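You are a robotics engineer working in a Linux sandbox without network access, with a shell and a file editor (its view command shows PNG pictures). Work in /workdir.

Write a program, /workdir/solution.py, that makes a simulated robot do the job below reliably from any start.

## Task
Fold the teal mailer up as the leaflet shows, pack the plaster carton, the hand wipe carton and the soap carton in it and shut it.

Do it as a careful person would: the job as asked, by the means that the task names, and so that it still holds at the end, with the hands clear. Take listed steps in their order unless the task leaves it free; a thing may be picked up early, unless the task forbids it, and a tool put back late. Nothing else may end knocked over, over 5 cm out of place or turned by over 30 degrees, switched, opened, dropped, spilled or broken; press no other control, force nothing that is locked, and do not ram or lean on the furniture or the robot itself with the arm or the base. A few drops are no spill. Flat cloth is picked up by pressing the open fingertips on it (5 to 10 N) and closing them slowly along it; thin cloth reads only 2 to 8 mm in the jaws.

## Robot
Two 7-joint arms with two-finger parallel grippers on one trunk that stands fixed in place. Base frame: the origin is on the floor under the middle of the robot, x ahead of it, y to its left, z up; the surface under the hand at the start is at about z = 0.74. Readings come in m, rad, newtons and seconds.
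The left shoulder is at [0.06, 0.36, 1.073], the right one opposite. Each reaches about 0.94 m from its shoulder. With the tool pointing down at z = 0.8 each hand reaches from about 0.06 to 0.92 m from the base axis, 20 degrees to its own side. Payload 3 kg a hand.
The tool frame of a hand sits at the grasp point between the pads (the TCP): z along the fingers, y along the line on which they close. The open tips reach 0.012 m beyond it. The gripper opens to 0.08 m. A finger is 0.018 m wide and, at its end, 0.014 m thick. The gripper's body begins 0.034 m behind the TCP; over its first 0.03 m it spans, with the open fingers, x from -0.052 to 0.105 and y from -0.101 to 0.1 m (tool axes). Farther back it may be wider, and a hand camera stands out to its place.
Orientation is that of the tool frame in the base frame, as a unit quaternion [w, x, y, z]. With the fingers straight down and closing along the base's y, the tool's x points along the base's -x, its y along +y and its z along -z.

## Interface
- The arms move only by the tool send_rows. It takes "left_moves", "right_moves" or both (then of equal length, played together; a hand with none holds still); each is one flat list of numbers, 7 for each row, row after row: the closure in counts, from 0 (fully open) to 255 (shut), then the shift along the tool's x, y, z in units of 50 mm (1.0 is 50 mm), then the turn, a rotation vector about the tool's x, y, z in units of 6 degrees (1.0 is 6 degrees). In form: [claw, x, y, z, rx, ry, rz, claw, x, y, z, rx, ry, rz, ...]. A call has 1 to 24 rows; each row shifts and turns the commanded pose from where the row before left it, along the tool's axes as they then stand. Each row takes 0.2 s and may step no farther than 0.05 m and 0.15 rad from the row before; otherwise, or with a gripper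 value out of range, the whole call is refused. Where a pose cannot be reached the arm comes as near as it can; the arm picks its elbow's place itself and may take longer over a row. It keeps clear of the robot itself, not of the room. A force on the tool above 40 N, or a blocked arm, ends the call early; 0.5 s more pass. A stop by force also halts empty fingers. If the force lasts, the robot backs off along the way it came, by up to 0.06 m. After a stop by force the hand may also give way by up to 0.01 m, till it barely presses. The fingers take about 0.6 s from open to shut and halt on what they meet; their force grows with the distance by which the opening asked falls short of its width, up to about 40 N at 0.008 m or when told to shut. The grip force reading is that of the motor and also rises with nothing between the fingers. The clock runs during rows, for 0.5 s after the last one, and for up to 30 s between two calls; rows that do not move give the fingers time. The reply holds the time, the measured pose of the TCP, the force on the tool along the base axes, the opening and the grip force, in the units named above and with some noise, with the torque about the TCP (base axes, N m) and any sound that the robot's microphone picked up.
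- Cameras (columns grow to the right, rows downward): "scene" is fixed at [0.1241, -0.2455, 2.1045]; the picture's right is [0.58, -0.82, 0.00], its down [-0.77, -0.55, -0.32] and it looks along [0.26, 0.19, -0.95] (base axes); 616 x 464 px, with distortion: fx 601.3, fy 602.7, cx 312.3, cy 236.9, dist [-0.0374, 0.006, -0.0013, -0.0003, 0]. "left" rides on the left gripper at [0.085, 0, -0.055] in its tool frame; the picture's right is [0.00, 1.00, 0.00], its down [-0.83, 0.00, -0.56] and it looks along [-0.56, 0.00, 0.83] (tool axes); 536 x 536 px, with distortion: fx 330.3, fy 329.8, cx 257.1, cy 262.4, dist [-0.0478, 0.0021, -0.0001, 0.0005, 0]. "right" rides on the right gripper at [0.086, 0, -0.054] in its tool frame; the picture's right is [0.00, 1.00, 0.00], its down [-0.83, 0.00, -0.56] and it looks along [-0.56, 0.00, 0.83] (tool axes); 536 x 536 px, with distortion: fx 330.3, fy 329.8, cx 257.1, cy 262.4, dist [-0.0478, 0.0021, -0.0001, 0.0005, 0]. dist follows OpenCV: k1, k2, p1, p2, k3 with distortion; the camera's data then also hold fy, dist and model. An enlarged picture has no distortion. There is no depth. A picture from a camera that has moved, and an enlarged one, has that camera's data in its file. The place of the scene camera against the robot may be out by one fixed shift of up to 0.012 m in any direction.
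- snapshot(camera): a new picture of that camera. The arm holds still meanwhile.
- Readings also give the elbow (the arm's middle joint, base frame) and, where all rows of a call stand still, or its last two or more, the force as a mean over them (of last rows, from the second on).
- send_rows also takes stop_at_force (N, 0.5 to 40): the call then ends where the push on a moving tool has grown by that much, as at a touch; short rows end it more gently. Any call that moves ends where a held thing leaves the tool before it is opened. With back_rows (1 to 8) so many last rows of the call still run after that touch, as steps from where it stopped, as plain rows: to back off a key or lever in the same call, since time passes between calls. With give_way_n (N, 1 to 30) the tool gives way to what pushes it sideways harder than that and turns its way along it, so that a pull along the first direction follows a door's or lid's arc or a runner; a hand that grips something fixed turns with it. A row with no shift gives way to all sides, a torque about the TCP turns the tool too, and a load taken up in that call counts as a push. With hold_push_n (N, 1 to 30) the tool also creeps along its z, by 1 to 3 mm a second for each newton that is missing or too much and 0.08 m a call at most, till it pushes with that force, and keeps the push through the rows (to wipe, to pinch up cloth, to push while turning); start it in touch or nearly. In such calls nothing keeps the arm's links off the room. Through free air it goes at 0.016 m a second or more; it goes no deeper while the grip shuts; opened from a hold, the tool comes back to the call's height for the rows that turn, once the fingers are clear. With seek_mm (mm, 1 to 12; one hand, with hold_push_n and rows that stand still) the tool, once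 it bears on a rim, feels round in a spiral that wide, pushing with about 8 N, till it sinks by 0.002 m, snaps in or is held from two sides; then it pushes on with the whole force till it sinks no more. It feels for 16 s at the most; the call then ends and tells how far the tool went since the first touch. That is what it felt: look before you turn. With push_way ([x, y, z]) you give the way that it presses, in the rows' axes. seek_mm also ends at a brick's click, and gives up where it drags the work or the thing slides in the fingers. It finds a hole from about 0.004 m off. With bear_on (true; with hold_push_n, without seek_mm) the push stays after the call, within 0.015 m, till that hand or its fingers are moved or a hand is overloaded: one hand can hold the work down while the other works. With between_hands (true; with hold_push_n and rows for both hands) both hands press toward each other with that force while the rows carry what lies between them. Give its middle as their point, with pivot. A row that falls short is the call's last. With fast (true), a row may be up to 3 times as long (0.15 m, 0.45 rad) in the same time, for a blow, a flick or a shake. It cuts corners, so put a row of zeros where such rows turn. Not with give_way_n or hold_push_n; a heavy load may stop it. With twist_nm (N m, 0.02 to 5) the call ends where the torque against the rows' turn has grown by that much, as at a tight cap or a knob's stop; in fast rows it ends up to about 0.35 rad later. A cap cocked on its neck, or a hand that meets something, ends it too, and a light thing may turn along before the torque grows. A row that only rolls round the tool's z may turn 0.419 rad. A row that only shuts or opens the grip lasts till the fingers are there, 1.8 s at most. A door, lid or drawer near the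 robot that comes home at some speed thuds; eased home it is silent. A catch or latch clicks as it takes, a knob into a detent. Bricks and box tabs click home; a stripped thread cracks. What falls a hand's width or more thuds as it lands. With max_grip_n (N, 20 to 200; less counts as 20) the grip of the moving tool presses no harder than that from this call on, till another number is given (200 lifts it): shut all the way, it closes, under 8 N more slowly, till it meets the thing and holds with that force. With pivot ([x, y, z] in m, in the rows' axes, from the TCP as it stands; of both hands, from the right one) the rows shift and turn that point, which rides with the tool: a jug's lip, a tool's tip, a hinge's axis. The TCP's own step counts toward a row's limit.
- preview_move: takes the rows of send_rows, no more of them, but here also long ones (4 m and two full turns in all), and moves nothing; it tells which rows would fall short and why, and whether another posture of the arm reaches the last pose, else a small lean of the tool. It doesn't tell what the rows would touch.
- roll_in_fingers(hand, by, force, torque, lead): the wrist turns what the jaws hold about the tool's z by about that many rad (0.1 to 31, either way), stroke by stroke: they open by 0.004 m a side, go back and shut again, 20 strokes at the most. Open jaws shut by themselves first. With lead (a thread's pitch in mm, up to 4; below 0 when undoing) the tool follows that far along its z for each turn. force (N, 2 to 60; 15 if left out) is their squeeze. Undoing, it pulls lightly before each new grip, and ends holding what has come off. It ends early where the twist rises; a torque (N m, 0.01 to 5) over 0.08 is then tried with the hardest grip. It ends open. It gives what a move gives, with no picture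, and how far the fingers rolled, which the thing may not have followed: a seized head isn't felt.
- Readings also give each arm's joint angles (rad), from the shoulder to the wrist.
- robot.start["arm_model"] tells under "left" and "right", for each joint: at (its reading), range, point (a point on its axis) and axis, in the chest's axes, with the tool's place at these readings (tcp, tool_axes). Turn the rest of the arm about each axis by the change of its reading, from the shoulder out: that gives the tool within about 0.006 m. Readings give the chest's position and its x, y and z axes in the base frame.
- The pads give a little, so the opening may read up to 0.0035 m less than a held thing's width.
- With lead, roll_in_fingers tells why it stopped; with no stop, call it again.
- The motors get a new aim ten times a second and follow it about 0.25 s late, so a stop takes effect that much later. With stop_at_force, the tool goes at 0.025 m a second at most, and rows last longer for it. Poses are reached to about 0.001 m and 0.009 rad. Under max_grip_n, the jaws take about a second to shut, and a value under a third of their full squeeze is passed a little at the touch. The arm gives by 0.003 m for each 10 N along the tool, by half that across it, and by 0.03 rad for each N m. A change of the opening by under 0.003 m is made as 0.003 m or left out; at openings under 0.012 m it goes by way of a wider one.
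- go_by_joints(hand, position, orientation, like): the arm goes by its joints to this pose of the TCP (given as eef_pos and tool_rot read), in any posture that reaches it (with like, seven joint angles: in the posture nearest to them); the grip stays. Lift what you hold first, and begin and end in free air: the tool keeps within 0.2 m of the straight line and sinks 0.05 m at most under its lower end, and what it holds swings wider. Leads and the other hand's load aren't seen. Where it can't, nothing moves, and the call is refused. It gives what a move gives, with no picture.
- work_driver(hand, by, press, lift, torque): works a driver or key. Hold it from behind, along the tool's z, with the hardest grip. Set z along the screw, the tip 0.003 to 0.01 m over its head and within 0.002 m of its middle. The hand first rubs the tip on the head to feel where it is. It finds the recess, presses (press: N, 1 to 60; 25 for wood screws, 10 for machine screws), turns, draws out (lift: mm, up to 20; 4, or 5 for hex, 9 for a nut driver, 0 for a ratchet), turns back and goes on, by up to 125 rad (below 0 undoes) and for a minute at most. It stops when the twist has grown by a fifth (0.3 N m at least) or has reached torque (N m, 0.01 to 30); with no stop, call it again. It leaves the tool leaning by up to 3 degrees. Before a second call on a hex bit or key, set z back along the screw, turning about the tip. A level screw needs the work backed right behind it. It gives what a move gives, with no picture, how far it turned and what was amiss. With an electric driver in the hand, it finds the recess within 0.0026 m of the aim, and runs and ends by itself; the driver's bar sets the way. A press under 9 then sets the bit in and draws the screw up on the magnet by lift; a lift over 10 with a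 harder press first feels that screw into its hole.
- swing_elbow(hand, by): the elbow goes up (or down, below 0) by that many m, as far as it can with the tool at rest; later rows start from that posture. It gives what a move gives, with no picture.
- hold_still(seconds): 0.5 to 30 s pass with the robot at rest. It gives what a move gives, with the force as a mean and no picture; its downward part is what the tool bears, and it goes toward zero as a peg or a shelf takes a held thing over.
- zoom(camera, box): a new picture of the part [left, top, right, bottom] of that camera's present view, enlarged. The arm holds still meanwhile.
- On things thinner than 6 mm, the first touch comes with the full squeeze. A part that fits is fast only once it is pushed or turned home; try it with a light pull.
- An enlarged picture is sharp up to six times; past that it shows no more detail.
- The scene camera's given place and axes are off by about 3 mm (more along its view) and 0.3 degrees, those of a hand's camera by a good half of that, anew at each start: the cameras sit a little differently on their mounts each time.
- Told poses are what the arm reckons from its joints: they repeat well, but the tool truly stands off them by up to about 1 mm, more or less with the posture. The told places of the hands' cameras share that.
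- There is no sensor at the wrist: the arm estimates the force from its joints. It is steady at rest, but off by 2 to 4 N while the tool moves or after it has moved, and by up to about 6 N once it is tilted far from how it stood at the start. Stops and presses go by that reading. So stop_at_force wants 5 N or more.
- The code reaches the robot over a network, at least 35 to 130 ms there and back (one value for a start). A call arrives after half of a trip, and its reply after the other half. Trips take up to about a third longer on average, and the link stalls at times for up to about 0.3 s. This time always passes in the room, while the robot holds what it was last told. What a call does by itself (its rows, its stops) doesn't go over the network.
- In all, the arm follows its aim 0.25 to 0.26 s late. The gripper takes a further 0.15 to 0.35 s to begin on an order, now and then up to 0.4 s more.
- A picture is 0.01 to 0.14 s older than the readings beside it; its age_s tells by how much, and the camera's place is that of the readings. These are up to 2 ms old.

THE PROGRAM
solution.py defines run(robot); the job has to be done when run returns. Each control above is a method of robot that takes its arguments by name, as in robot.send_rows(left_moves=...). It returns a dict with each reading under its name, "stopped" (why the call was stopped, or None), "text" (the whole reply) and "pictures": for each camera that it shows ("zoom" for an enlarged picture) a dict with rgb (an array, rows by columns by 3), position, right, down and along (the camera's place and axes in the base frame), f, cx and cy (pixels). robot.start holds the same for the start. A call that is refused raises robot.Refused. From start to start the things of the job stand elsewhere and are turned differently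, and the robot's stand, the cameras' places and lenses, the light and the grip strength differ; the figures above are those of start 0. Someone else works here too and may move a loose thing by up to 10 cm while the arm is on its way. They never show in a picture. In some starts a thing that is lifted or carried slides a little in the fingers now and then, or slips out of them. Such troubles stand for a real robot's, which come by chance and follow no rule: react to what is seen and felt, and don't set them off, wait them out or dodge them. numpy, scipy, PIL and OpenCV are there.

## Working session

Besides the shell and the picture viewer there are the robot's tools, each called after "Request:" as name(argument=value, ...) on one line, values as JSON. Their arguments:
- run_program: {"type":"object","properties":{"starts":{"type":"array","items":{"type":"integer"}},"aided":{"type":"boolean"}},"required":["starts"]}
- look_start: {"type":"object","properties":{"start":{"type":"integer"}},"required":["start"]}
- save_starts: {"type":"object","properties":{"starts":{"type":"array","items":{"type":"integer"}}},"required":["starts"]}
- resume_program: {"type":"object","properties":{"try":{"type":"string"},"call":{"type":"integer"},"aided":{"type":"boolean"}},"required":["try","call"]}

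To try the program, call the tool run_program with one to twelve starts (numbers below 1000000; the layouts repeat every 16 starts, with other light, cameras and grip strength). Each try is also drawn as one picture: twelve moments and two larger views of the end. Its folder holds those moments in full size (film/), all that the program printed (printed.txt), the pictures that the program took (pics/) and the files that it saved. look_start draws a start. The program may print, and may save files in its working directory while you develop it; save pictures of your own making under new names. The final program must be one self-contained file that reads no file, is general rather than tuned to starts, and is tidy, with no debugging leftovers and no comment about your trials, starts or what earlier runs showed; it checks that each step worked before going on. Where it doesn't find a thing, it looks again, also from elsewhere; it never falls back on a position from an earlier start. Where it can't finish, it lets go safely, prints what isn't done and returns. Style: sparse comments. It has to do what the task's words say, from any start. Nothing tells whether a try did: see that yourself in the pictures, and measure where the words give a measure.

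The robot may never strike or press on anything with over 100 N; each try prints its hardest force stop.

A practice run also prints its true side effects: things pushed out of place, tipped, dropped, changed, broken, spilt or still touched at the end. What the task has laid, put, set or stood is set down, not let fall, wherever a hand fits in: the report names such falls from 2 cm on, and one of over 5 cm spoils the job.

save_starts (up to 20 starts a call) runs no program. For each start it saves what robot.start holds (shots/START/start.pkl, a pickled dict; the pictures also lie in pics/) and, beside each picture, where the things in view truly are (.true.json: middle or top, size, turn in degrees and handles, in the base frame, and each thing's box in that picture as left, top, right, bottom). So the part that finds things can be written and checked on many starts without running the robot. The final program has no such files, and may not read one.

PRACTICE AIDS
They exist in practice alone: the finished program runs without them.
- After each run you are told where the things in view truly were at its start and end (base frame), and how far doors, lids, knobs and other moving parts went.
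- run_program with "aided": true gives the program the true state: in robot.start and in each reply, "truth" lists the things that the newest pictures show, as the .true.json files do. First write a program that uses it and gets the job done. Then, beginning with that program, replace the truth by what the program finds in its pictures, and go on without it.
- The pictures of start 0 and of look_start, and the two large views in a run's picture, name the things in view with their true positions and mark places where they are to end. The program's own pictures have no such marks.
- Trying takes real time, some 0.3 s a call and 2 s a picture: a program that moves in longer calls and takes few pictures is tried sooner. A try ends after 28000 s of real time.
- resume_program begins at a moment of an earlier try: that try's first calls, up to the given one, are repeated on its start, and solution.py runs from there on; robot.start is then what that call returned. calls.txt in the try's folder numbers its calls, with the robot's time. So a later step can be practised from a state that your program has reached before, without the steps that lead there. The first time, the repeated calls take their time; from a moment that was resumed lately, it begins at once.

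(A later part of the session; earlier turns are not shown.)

```bash
cd /workdir; ls; ls dev; wc -l dev/*.py solution.py; cat dev/mk.sh; cat dev/p.sh
```

```text
dev
pics
runs
shots
solution.py
start0
tmp
tools_montage.py
arm.py
d1.py
d2.py
dry.py
e1.py
e10.py
e11.py
e12.py
e13.py
e14.py
e15.py
e16.py
e17.py
e18.py
e19.py
e2.py
e20.py
e21.py
e22.py
e23.py
e24.py
e25.py
e26.py
e27.py
e3.py
e4.py
e5.py
e6.py
e7.py
e8.py
e9.py
geo.py
lib.py
mk.sh
ops.py
ops2.py
ops3.py
ops4.py
p.sh
rect.py
    27 dev/arm.py
     5 dev/d1.py
    14 dev/d2.py
    67 dev/dry.py
    19 dev/e1.py
    25 dev/e10.py
    18 dev/e11.py
     5 dev/e12.py
    20 dev/e13.py
    19 dev/e14.py
     4 dev/e15.py
    15 dev/e16.py
    17 dev/e17.py
    15 dev/e18.py
     8 dev/e19.py
    10 dev/e2.py
     6 dev/e20.py
     5 dev/e21.py
    23 dev/e22.py
    14 dev/e23.py
    11 dev/e24.py
     6 dev/e25.py
     6 dev/e26.py
     8 dev/e27.py
    12 dev/e3.py
    29 dev/e4.py
    30 dev/e5.py
    12 dev/e6.py
    17 dev/e7.py
    18 dev/e8.py
    16 dev/e9.py
    59 dev/geo.py
   133 dev/lib.py
    64 dev/ops.py
    80 dev/ops2.py
   156 dev/ops3.py
   124 dev/ops4.py
    25 dev/rect.py
   565 solution.py
  1707 total
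#!/bin/bash
cd /workdir/dev; cat lib.py "$@" > ../solution.py
#!/bin/bash
d=$(ls -d /workdir/runs/* | tail -1); n=$(wc -c < $d/printed.txt); echo $d $n; head -c $((n>2900 ? n-2900 : 0)) $d/printed.txt | cut -c1-190
```

```bash
cd /workdir; cat dev/lib.py; cat dev/ops4.py; cat dev/e27.py
```

```text
import numpy as np
from scipy.spatial.transform import Rotation as Rot
from PIL import Image
np.set_printoptions(precision=4, suppress=True, linewidth=200)
DOWN = np.diag([-1.0, 1.0, -1.0])
def rz(a): return Rot.from_euler('z', a, degrees=True).as_matrix()
def rx(a): return Rot.from_euler('x', a, degrees=True).as_matrix()
def ry(a): return Rot.from_euler('y', a, degrees=True).as_matrix()
def quat(q): return Rot.from_quat([q[1], q[2], q[3], q[0]]).as_matrix()
def toq(R):
    q = Rot.from_matrix(R).as_quat(); return [float(q[3]), float(q[0]), float(q[1]), float(q[2])]
class Bot:
    def __init__(s, robot):
        s.r = robot; s.last = robot.start; s.cmd = {}; s.claw = {}
        for h in ('left', 'right'):
            s.cmd[h] = s.pose(h); s.claw[h] = float(np.clip(255 * (1 - s.last[h + '_opening'] / 0.08), 0, 255))
            if s.claw[h] > 248: s.claw[h] = 255
            if s.claw[h] < 3: s.claw[h] = 0
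    def pose(s, h): return np.array(s.last[h + '_eef_pos']), quat(s.last[h + '_tool_rot'])
    def force(s, h): return np.array(s.last[h + '_contact_force'])
    def steps(s, h, way, step, turn):
        p, R = s.cmd[h]; out = []
        for q, Q in way:
            n = max(1, int(np.ceil(max(np.linalg.norm(q - p) / step, Rot.from_matrix(R.T @ Q).magnitude() / turn) - 1e-6)))
            w = Rot.from_matrix(R.T @ Q).as_rotvec()
            out += [(p + (q - p) * k / n, R @ Rot.from_rotvec(w * k / n).as_matrix()) for k in range(1, n + 1)]
            p, R = q, Q
        return out
    def send(s, ways, **kw):
        args = {}
        for h, w in ways.items():
            p, R = s.cmd[h]; rows = []
            for q, Q in w:
                rows += [s.claw[h], *(R.T @ (q - p) / 0.05), *(Rot.from_matrix(R.T @ Q).as_rotvec() / np.radians(6))]
                p, R = q, Q
            s.cmd[h] = (p, R); args[h + '_moves'] = [float(v) for v in rows]
        s.last = s.r.send_rows(**args, **kw)
        for ln in s.last['text'].split('\n'):
            if ln.strip() and not ln.startswith(('clock', 'left_', 'right_', 'chest', 'left joints', 'right joints', 'stopped', 'stops so far')): print('  NOTE', ln[:300])
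        why = s.last['stopped']
        for h in ways:
            if h + ' hand out of reach' in s.last['text']:
                s.cmd[h] = s.pose(h); s.nshort = getattr(s, 'nshort', 0) + 1
                if s.nshort > 1: raise SystemExit('out of reach')
        if why:
            if not getattr(s, 'quiet', 0): print('STOPPED t=%.0f' % s.last['clock'], why[11:80])
            for h in ('left', 'right'):
                if h in ways or 'limit' in why: s.cmd[h] = s.pose(h)
        return why
    def go(s, left=None, right=None, step=0.045, turn=0.14, wait=0, claw=None, tries=3, **kw):
        ways = {h: w for h, w in (('left', left), ('right', right)) if w is not None}
        ways = {h: s.steps(h, [w] if isinstance(w, tuple) else w, step, turn) for h, w in ways.items()}
        n = max(map(len, ways.values())) + wait
        for h in ways:
            ways[h] += [ways[h][-1]] * (n - len(ways[h]))
            if claw is not None: s.claw[h] = claw
        i = 0
        while i < n:
            idle = {h: s.cmd[h] for h in s.cmd if h not in ways}
            why = s.send({h: w[i:i + 24] for h, w in ways.items()}, **kw)
            if not why: i += 24; continue
            tries -= 1
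            s.nstop = getattr(s, 'nstop', 0) + 1
            if s.nstop > 5: raise SystemExit('too many stops')
            if 'limit' not in why or tries < 0: break
            k = max(0, i + int(why.split('row ')[1].split()[0]) - 3)
            for h, c in idle.items():
                if np.linalg.norm(c[0] - s.cmd[h][0]) > 0.002: s.go(**{h: c}, step=0.0015, tries=2)
                else: s.cmd[h] = c if np.linalg.norm(c[0] - s.cmd[h][0]) < 0 else s.cmd[h]
            s.go(**{h: w[k] for h, w in ways.items()}, step=0.003, tries=0)
            i = k
        return s.last
    def rep(s, tag=''):
        o = '%-14s t=%.1f' % (tag, s.last['clock'])
        for h in ('left', 'right'):
            p, R = s.pose(h)
            o += ' | %s p%s e%s r%.1f F%s o%.1f' % (h[0], np.round(p * 1000, 1), np.round((p - s.cmd[h][0]) * 1000, 1), np.degrees(Rot.from_matrix(R.T @ s.cmd[h][1]).magnitude()), np.round(s.force(h), 1), s.last[h + '_opening'] * 1000)
        print(o)
    def snap(s, cam, name=None, box=None):
        r = s.r.snapshot(camera=cam) if box is None else s.r.zoom(camera=cam, box=box)
        pic = r['pictures']['zoom' if box else cam]
        if name: Image.fromarray(pic['rgb']).save(name + '.png')
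        s.shot = r
        return pic
    def truth(s, r=None): return {t['name'].replace('teal mailer ', ''): t for t in (r or s.last).get('truth', [])}
    def angles(s, r=None):
        T = s.truth(r)
        m = T.get('teal mailer')
        print('    ', (m['centre'], m['yaw'], m['tilt']) if m else None, {n: t['now'] for n, t in T.items() if 'now' in t and abs(t['now']) > 0.5}, 'unseen', 17 - len([1 for t in T.values() if 'now' in t]) - 1)
def tool(zdir, xhint):
    z = np.array(zdir, float); z /= np.linalg.norm(z)
    x = np.array(xhint, float); x -= z * (x @ z); x /= np.linalg.norm(x)
    return np.column_stack([x, np.cross(z, x), z])
CAMP = np.array([0.086, 0, -0.054])
CAMR = np.array([[0, -0.827, -0.562], [1, 0, 0], [0, -0.562, 0.827]])
def campose(pos, along, down):
    a = np.array(along, float); a /= np.linalg.norm(a)
    d = np.array(down, float); d -= a * (d @ a); d /= np.linalg.norm(d)
    R = np.column_stack([np.cross(d, a), d, a]) @ CAMR.T
    R = Rot.from_matrix(R).as_matrix()
    return np.array(pos) - R @ CAMP, R
class Frame:
    def __init__(s, c, yaw): s.o = np.array([c[0], c[1], 0.74]); s.R = rz(yaw)
    def p(s, x, y, z): return s.o + s.R @ np.array([x, y, z]) / 1000
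    def at(s, x, y, z, zdir=(0, 0, -1), xh=(0, -1, 0)): return s.p(x, y, z), s.R @ tool(zdir, xh)
    def loc(s, p): return (np.array(p) - s.o) @ s.R * 1000
def tframe(b, r=None):
    m = b.truth(r)['teal mailer']; return Frame(m['centre'], m['yaw'])
def look(b, cams=('scene',)):
    T = {}
    for c in cams:
        b.snap(c); T.update(b.truth(b.shot))
    m = T.get('teal mailer')
    print('    ', (m['centre'], m['yaw'], m['tilt']) if m else None, {n: t['now'] for n, t in T.items() if 'now' in t and abs(t['now']) > 0.5})
    return T
def ang(b, *names):
    T = b.truth(); m = T.get('teal mailer')
    return ' '.join('%s=%s' % (n, T[n]['now'] if n in T else '?') for n in names) + (' M%s %s t%s' % (m['centre'], m['yaw'], m['tilt']) if m else '')
def r1(v): return np.round(v, 1)
SHORT = {'front wall': 'F', 'back wall': 'B', 'lid': 'Lid', 'tuck flap': 'T', 'left front ear': 'lfe', 'right front ear': 'rfe', 'left back ear': 'lbe', 'right back ear': 'rbe', 'left outer wall': 'lo', 'left wall top': 'lt', 'left inner wall': 'li', 'right outer wall': 'ro', 'right wall top': 'rt', 'right inner wall': 'ri', 'left lid wing': 'lw', 'right lid wing': 'rw'}
def allang(b, F=None):
    T = b.truth(); m = T.get('teal mailer'); old = b.__dict__.setdefault('old', {}); new = {s: T[n]['now'] for n, s in SHORT.items() if n in T and abs(T[n]['now'] - old.get(s, 0)) >= 1.5}
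    old.update(new); o = ' '.join('%s=%.0f' % x for x in new.items())
    if m and F: o += ' M%s %.0f t%s' % (np.round(F.loc(m['centre'])), (m['yaw'] - np.degrees(np.arctan2(F.R[1, 0], F.R[0, 0])) + 180) % 360 - 180, m['tilt'])
    return o
def stat(b, F, t, hands=('left', 'right')):
    print(t, *['%s%s e%.1f F%s o%.0f' % (h[0], np.round(F.loc(b.pose(h)[0])), 1000 * np.linalg.norm(b.pose(h)[0] - b.cmd[h][0]), np.round(b.force(h) @ F.R), b.last[h + '_opening'] * 1000) for h in hands], allang(b, F))
def sd(a): return np.sin(np.radians(a))
def cd(a): return np.cos(np.radians(a))
def hold(b, h, F, x, y, n=24, top=3, **o):
    R = F.at(0, 0, 0, **o)[1]; z = top + 12.3 * abs(R[2, 2]) + 9 * abs(R[2, 0]) + (14 + 40 * (1 - b.claw[h] / 255)) * abs(R[2, 1])
    b.go(**{h: F.at(x, y, z + 4, **o)})
    b.go(**{h: F.at(x, y, z - n / 3.4, **o)}, step=0.0008)
def op_ear(b, F, s, wall, R, a, top=150):
    h = side_hand(s)[0]
    def at(th, dz=0):
        p, Q = fingerat(F, s, wall, a, th, R); return p + [0, 0, dz / 1000], Q
    p, Q = at(-12); out = F.R @ [s * 0.045, 0, 0]
    b.go(**{h: [(p + out + [0, 0, 0.07], Q), (p + out, Q), (p, Q)]}, claw=255)
    b.go(**{h: [at(t) for t in [*np.linspace(0, 90, 7), *np.linspace(90, top, 7)[1:]]]})
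    b.last = b.r.hold_still(seconds=4); stat(b, F, top, [h])
    b.go(**{h: [at(t) for t in np.linspace(top, 50, 7)[1:]] + [at(50, 70)]}); stat(b, F, 'off', [h])
def op_ears(b, F, s, fa=90, ba=87):
    h = side_hand(s)[0]
    hop(b, h, F.at(s * 210, -70, 160), claw=255)
    op_ear(b, F, s, -1, ry(s * 18) @ BASE, fa)
    op_ear(b, F, s, 1, rx(22) @ ry(s * 20) @ BASE, ba)
    b.go(**{h: F.at(s * 210, -70, 160)})
def op_side1(b, F, s, fa=90):
    h, H = side_hand(s); G = sub(F, s * 100.7, -31 - 14 * s, s * 90); L = 125
    b.go(**{H: held(F, s, fa, dz=42), h: [edge(G, -150, 110, 28), edge(G, -150, 20, 28)]}); b.snap('scene'); stat(b, F, 'lifted', [H])
    b.go(**{h: [edge(G, -135, 10.5, 28), push(G, L, 9, s=15), push(G, L, 14, s=15)]}, step=0.008)
    b.go(**{H: [held(F, s, fa, z) for z in (30, 20, 12, 6, 2, 0, -2)]}); stat(b, F, 'down')
    for a0, a1 in ((14, 45), (45, 88)):
        b.go(**{h: [push(G, L - max(0, a - 14) * 0.2, a, s=15) for a in np.linspace(a0, a1, 8)]}); stat(b, F, a1, [h])
    b.go(**{h: [push(G, L - 12, a, s=15) for a in np.linspace(88, 36, 7)] + [edge(G, -125, 75, 28)]}); stat(b, F, 'off', [h])
def op_side2(b, F, s):
    h, H = side_hand(s)
    def at(a): return lead(F, s, -123 * cd(a), 123 * sd(a) - 15, 20)
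    def roll(f, o): return lead(F, s, 3 + 49 * sd(f), 61 + 49 * cd(f), np.interp(f, [0, 45], [20, 0]), o)
    def over(o, z): return lead(F, s, 14 + o - 2.5 - (o - 9) * 0.17, z, 0, o)
    b.go(**{h: [lead(F, s, -125, 90, 20), at(33)] + [at(a) for a in np.linspace(33, 88, 8)] + [roll(f, 0) for f in (10, 20, 30, 45)]})
    b.go(**{h: [roll(45, o) for o in (12, 24, 36, 46)]}, claw=jaw(46), wait=2)
    b.go(**{h: [roll(f, 46) for f in (55, 65, 75, 85)]}); stat(b, F, 85, [h])
    b.go(**{h: over(46, 24)}, step=0.006, tries=0); stat(b, F, 'down', [h])
    if b.last['stopped'] or b.force(h)[2] > 15: return
    op_click(b, F, s)
def op_click(b, F, s):
    h, H = side_hand(s)
    def over(o, z): return lead(F, s, 14 + o - 2.5 - (o - 9) * 0.17, z, 0, o)
    b.go(**{h: over(46, 17.5)}, step=0.003)
    for k in range(3):
        b.go(**{h: [over(o, 17.5) for o in ((36, 26, 16, 9) if k == 0 else (9,))]}, claw=255, wait=3); stat(b, F, 'shut', [h])
        b.go(**{h: over(9, 11)}, step=0.002, tries=0); stat(b, F, 'press', [h]); t = b.last['text']
        b.go(**{h: over(9, 8)}, claw=jaw(26), step=0.0005); stat(b, F, 'open', [h]); t += b.last['text']
        if 'click' in t: break
        b.go(**{h: over(9, 17.5)}, step=0.004)
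    b.go(**{h: over(9, 110)}); stat(b, F, 'away', [h])
LIKE = [-1.5, 0.8, 1.8, 2.4, -0.9, 1.05, 0.9]
def home(b, h):
    p = np.array([0.5, 0.25 if h == 'left' else -0.3, 1.02])
    b.last = b.r.go_by_joints(hand=h, position=list(p), orientation=toq(DOWN), like=LIKE); b.cmd[h] = (p, DOWN); sw(b)
def sw(b):
    o = []
    for h, s in (('left', 1), ('right', -1)):
        S = np.array([0.06, s * 0.36, 1.073]); p, R = b.pose(h); n = p - 0.207 * R[:, 2] - S; n /= np.linalg.norm(n); u = np.array([0, 0, 1.]) - n * n[2]; e = np.array(b.last[h + '_elbow']) - S
        o += [round(np.degrees(np.arctan2(e @ np.cross(u, n) * s, e @ u))), np.round(b.last[h + '_joint angles'], 1)]
    print('  sw', *o)

def wingpose(F, s, e, X, N, o):
    """Front finger's inner tip corner X outside the wing's hinge and N in front of the lid."""
    u = np.array([0, cd(e), sd(e)]); n = np.array([0, -sd(e), cd(e)])
    p = np.array([s * (89.5 + X + 12.3), 61.6, 59.4]) + 70 * u + (N - o / 2) * n
    return F.p(*p), F.R @ tool((-s, 0, 0), u)
def op_wing(b, F, s, e):
    h = side_hand(s)[0]
    def at(X, N, o=46): return wingpose(F, s, e, X, N, o)
    hop(b, h, at(90, -30), z=200, claw=jaw(46)); b.go(**{h: at(36, -30)}, step=0.02); b.snap('scene'); sw(b)
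    for way in (((36, -14), (36, 0), (34, 12), (29, 24)), ((20, 31), (10, 33), (2, 33)), ((-8, 33), (-18, 32), (-27, 30))):
        b.go(**{h: [at(*w) for w in way]}, step=0.008); stat(b, F, way[-1], [h])
    b.go(**{h: [at(-30, 26, 34), at(-33, 21, 22)]}, claw=jaw(22), step=0.004, wait=3); b.last = b.r.hold_still(seconds=4); stat(b, F, 'crack', [h])
    b.go(**{h: at(-28, 32)}, claw=jaw(46), step=0.004, wait=1); b.go(**{h: [at(-15, 36), at(5, 36), at(70, 36)]}, step=0.015); stat(b, F, 'off', [h])
def grab_front(b, F, s, a=87.4):
    H = side_hand(s)[1]
    hop(b, H, held(F, s, a, r=110), z=200, claw=jaw(40)); b.go(**{H: held(F, s, a)}, step=0.02)
    b.go(**{H: held(F, s, a)}, claw=255, wait=3); b.go(**{H: held(F, s, a, dz=-2)}, step=0.002)
def drop_front(b, F, s, a=87.4):
    H = side_hand(s)[1]
    b.go(**{H: held(F, s, a)}, claw=jaw(40), wait=3); b.go(**{H: held(F, s, a, r=120)})
def pack(b, h, name, F, x, z):
    b.snap('scene'); t = b.truth(b.shot)[name]; az = yaw_of(F) - 90; a = (t['yaw'] - az + 90) % 180 - 90 + az; to = F.p(x, 6, 0)
    def at(p, z, a): return np.array([p[0], p[1], 0.74 + z / 1000]), tool((0, 0, -1), (cd(a), sd(a), 0))
    hop(b, h, at(t['centre'], 70, a), z=150, claw=0); b.go(**{h: at(t['centre'], 16, a)}, step=0.025)
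    b.go(**{h: at(t['centre'], 16, a)}, claw=255, wait=3); o = b.last[h + '_opening'] * 1000
    b.go(**{h: [at(t['centre'], 110, a), at(F.p(x, -20, 0), 110, az), at(to, 90, az), at(to, z + 12, az)]}); b.go(**{h: at(to, z, az)}, step=0.006)
    b.go(**{h: at(to, z, az)}, claw=jaw(o + 12), wait=3); b.go(**{h: [at(to, 90, az), at(F.p(x * 4, -40, 0), 150, az)]}); stat(b, F, name, [h])
def wingpose(F, s, e, X, N, o, S=66):
    u = np.array([0, cd(e), sd(e)]); n = np.array([0, -sd(e), cd(e)])
    p = np.array([s * (89.5 + X + 12.3), 61.6, 59.4]) + S * u + (N - o / 2) * n
    return F.p(*p), F.R @ tool((-s, 0, 0), u)
def op_wing(b, F, s):
    h = side_hand(s)[0]
    def at(X, N, o=46, e=90): return wingpose(F, s, e, X, N, o)
    hop(b, h, at(90, -32, e=62), z=200, claw=jaw(46)); b.go(**{h: at(36, -32, e=62)}, step=0.02); b.snap('scene')
    b.go(**{h: [at(36, -14, e=e) for e in (62, 70, 80, 90)]}, step=0.012)
    for way in (((36, 0), (34, 12), (29, 26)), ((20, 34), (10, 35), (2, 34)), ((-8, 33), (-18, 32), (-27, 30))):
        b.go(**{h: [at(*w) for w in way]}, step=0.008); stat(b, F, way[-1], [h])
    b.go(**{h: [at(-30, 25, 32), at(-34, 18, 19)]}, claw=jaw(19), step=0.004, wait=3); b.last = b.r.hold_still(seconds=4); stat(b, F, 'crack', [h])
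    b.go(**{h: at(-28, 32)}, claw=jaw(46), step=0.004, wait=1); b.go(**{h: [at(-15, 36), at(5, 36), at(70, 36)]}, step=0.015); stat(b, F, 'off', [h])
def turn_box(b, F, s, goal, a=87.4):
    H = side_hand(s)[1]; c = F.o[:2]; y0 = yaw_of(F); n = 16
    Gs = [Frame(c + (goal.o[:2] - c) * k / n, y0 + (yaw_of(goal) - y0) * k / n) for k in range(1, n + 1)]
    b.go(**{H: [held(G, s, a, dz=2) for G in Gs] + [held(goal, s, a)]}); return goal
def vblock(F, e, S, lam, o=70, out=False, x=0):
    """Front finger's tip on the lid's outer face at S from its hinge; the rear finger is o behind."""
    z = np.array([0, -sd(lam), -cd(lam)]); c = np.array([0, -cd(lam), sd(lam)])
    A = np.array([x, 61.6 + S * cd(e) + 1.5 * sd(e), 59.4 + S * sd(e) - 1.5 * cd(e)])
    return F.p(*(A - (o / 2 + 14 * out) * c - 12.3 * z)), F.R @ rz(3) @ tool(z, (-1, 0, 0))
def backed(F, e, o=70):
    lam = 197 - e - 2 * (e < 145); return vblock(F, e, (o * cd(lam) - 2.5 + 1.5 * sd(e)) / -cd(e), lam, o)
def ontuck(F, e, T, w, off=0):
    d = e + T; n = np.array([0, sd(d), -cd(d)]); R = rz(-4) @ ry(-2) @ rx(24) @ BASE
    return corner(F, np.array([0, 61.6 + 114.6 * cd(e) + w * cd(d), 59.4 + 114.6 * sd(e) + w * sd(d)]) + (1.5 + off) * n, R, -n)
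def op_close(b, F):
    hop(b, 'right', F.at(0, -200, 220), z=220, claw=255); hop(b, 'left', vblock(F, 62, 105, 55, out=True), claw=jaw(70)); b.snap('scene'); sw(b)
    for way in (((70, 105), (80, 105), (90, 104), (100, 102)), ((108, 98), (116, 92), (124, 82))):
        b.go(left=[vblock(F, e, S, 55, out=True) for e, S in way], step=0.012); stat(b, F, way[-1], ['left'])
    b.go(left=[vblock(F, 132, 59, 55), backed(F, 140)], step=0.008); stat(b, F, 140, ['left'])
    b.go(right=[ontuck(F, 140, 30, 34, 50), ontuck(F, 140, 30, 34, 5)]); b.snap('scene')
    for T0, T1 in ((30, 70), (70, 108)):
        b.go(right=[ontuck(F, 140, T, 34) for T in np.linspace(T0, T1, 6)], step=0.006); stat(b, F, T1)
    for way in (((144, 108, 33), (148, 108, 31), (152, 108, 29)), ((156, 107, 26), (159, 103, 24), (162, 99, 22))):
        b.go(left=[backed(F, e) for e, T, w in way for _ in (0,)], right=[ontuck(F, *v) for v in way]); stat(b, F, way[-1])
    b.go(right=ontuck(F, 162, 99, 22, 15), step=0.005); b.go(right=F.at(0, -200, 200)); stat(b, F, 'left it')
    b.go(left=[backed(F, e) for e in (165, 168, 171, 174, 177, 180, 181)]); b.last = b.r.hold_still(seconds=5); stat(b, F, 'shut', ['left'])
    p, R = b.cmd['left']; b.go(left=(p + F.R @ [0, 0.01, 0.04], R), step=0.005); b.go(left=F.at(0, 250, 250, xh=(-1, 0, 0))); b.snap('scene'); stat(b, F, 'clear', [])
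    b.last = b.r.hold_still(seconds=10); stat(b, F, 'later', [])
def run(robot):
    b = Bot(robot); F = retruth(b); b.claw['right'] = 255
    hop(b, 'left', F.at(-300, -70, 200), z=200); drop_front(b, F, -1); hop(b, 'right', F.at(280, -70, 200), z=200); F = retruth(b)
    pack(b, 'right', 'plaster carton', F, -40, 30); pack(b, 'right', 'hand wipe carton', F, 40, 30); hop(b, 'right', F.at(280, -70, 200), z=200); pack(b, 'left', 'soap carton', F, 0, 38)
    F = retruth(b); grab_front(b, F, -1); op_wing(b, F, -1); hop(b, 'left', F.at(-300, -70, 200), z=200)
    drop_front(b, F, -1); hop(b, 'right', F.at(280, -70, 200), z=200); F = retruth(b)
    grab_front(b, F, 1); op_wing(b, F, 1); hop(b, 'right', F.at(280, -70, 200), z=200)
    F = turn_box(b, F, 1, Frame((0.51, -0.03), -20)); drop_front(b, F, 1); hop(b, 'left', F.at(-100, 250, 275, xh=(-1, 0, 0))); b.snap('scene')
```

Request:
resume_program(try="061_start13", call=216, aided=true)

```text
start 13: the program crashed; ended at 421 s after 21 calls; force stops 3, the hardest at 40 N; side effects: none; picture: runs/062_start13/film.png
truly, at the start (base frame, m): teal mailer middle [0.502, -0.188, 0.741], turned -4.0 degrees; plaster carton middle [0.44, -0.409, 0.748], turned 51.0 degrees; teal mailer inside top [0.502, -0.184, 0.743], turned -4.0 degrees; hand wipe carton middle [0.551, -0.38, 0.748], turned -34.0 degrees; soap carton middle [0.475, 0.255, 0.748], turned -96.0 degrees; teal mailer front wall middle [0.496, -0.276, 0.741], turned to 0.0 degrees (shut 90.0, open 0.0); teal mailer tuck flap middle [0.519, 0.068, 0.741], turned to -0.0 degrees (shut 90.0, open 0.0); teal mailer left front ear middle [0.373, -0.267, 0.741], turned to -0.0 degrees (shut 90.0, open 0.0); teal mailer lid middle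 [0.513, -0.014, 0.741], turned to -0.0 degrees (shut 90.0, open 0.0); teal mailer left lid wing middle [0.403, -0.006, 0.741], turned to 0.0 degrees (shut 90.0, open 0.0); teal mailer right front ear middle [0.619, -0.283, 0.741], turned to -0.0 degrees (shut 90.0, open 0.0); teal mailer back wall middle [0.508, -0.1, 0.741], turned to -0.0 degrees (shut 90.0, open 0.0); teal mailer right lid wing middle [0.624, -0.02, 0.741], turned to 0.0 degrees (shut 90.0, open 0.0); teal mailer left back ear middle [0.384, -0.094, 0.741], turned to 0.0 degrees (shut 90.0, open 0.0); teal mailer left outer wall middle [0.372, -0.18, 0.741], turned to -0.0 degrees (shut 90.0, open 0.0); teal mailer left wall top middle [0.34, -0.178, 0.741], turned to -0.0 degrees (shut 90.0, open 0.0)
truly, at the end (base frame, m): teal mailer middle [0.525, -0.062, 0.741], turned -91.0 degrees; plaster carton middle [0.531, -0.022, 0.751], turned -1.0 degrees; teal mailer inside top [0.529, -0.062, 0.743], turned -91.0 degrees; soap carton middle [0.42, 0.33, 0.748], turned -180.0 degrees; teal mailer left wall top middle [0.526, 0.036, 0.8], turned to 86.8 degrees (shut 90.0, open 0.0); teal mailer left front ear middle [0.493, 0.036, 0.77], turned to 89.5 degrees (shut 90.0, open 0.0); teal mailer left outer wall middle [0.526, 0.039, 0.771], turned to 89.5 degrees (shut 90.0, open 0.0); teal mailer left lid wing middle [0.612, 0.048, 0.852], turned to 0.4 degrees (shut 90.0, open 0.0); teal mailer left inner wall middle [0.526, 0.032, 0.771], turned to 92.5 degrees (shut 90.0, open 0.0); teal mailer front wall middle [0.465, -0.061, 0.77], turned to 89.0 degrees (shut 90.0, open 0.0); teal mailer lid middle [0.611, -0.063, 0.85], turned to -27.4 degrees (shut 90.0, open 0.0); teal mailer tuck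 flap middle [0.629, -0.063, 0.925], turned to 46.5 degrees (shut 90.0, open 0.0); teal mailer back wall middle [0.584, -0.063, 0.771], turned to 89.7 degrees (shut 90.0, open 0.0); teal mailer right wall top middle [0.523, -0.16, 0.8], turned to 82.3 degrees (shut 90.0, open 0.0); teal mailer right inner wall middle [0.524, -0.156, 0.772], turned to 96.9 degrees (shut 90.0, open 0.0); teal mailer right lid wing middle [0.61, -0.174, 0.852], turned to 0.7 degrees (shut 90.0, open 0.0)
truly, parts that move: teal mailer front wall turns from 90 (shut) to 0 (open) degrees: 0 at the start, 0 to 89 on the way, 89 at the end; teal mailer tuck flap turns from 90 (shut) to 0 (open) degrees: -0 at the start, -0 to 46.5 on the way, 46.5 at the end; teal mailer left front ear turns from 90 (shut) to 0 (open) degrees: -0 at the start, -0 to 89.9 on the way, 89.5 at the end; teal mailer lid turns from 90 (shut) to 0 (open) degrees: -0 at the start, -27.4 to -0 on the way, -27.4 at the end; teal mailer left lid wing turns from 90 (shut) to 0 (open) degrees: 0 at the start, 0 to 0.4 on the way, 0.4 at the end; teal mailer right front ear turns from 90 (shut) to 0 (open) degrees: -0 at the start, -0 to 89.5 on the way, 89.5 at the end; teal mailer back wall turns from 90 (shut) to 0 (open) degrees: -0 at the start, -0 to 89.7 on the way, 89.7 at the end; teal mailer right lid wing turns from 90 (shut) to 0 (open) degrees: 0 at the start, 0 to 0.7 on the way, 0.7 at the end
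STOPPED t=404 row 6 (left hand): the force on the tool passed its limit at 40 N (th
STOPPED t=409 row 3 (left hand): the force on the tool passed its limit at 40 N (th
STOPPED t=415 row 3 (left hand): the force on the tool passed its limit at 40 N (th
plaster carton r[-157.  -38.  148.] e4.2 F[ 6.  9. -6.] o56 F=89 B=90 Lid=-27 T=46 lfe=90 lo=90 lt=87 li=92 rt=82 ri=97 M[-0. -0.  1.] -0 t0
Traceback (most recent call last):
  File "solution.py", line 561, in run
    pack(b, 'right', 'plaster carton', F, -40, 30); pack(b, 'right', 'hand wipe carton', F, 40, 30); hop(b, 'right', F.at(280, -70, 200), z=200); pack(b, 'left', 'soap carton', F, 0, 38)
                                                    ~~~~^^^^^^^^^^^^^^^^^^^^^^^^^^^^^^^^^^^^^^^^^^^
  File "solution.py", line 511, in pack
    b.snap('scene'); t = b.truth(b.shot)[name]; az = yaw_of(F) - 90; a = (t['yaw'] - az + 90) % 180 - 90 + az; to = F.p(x, 6, 0)
                         ~~~~~~~~~~~~~~~^^^^^^
KeyError: 'hand wipe carton'
```

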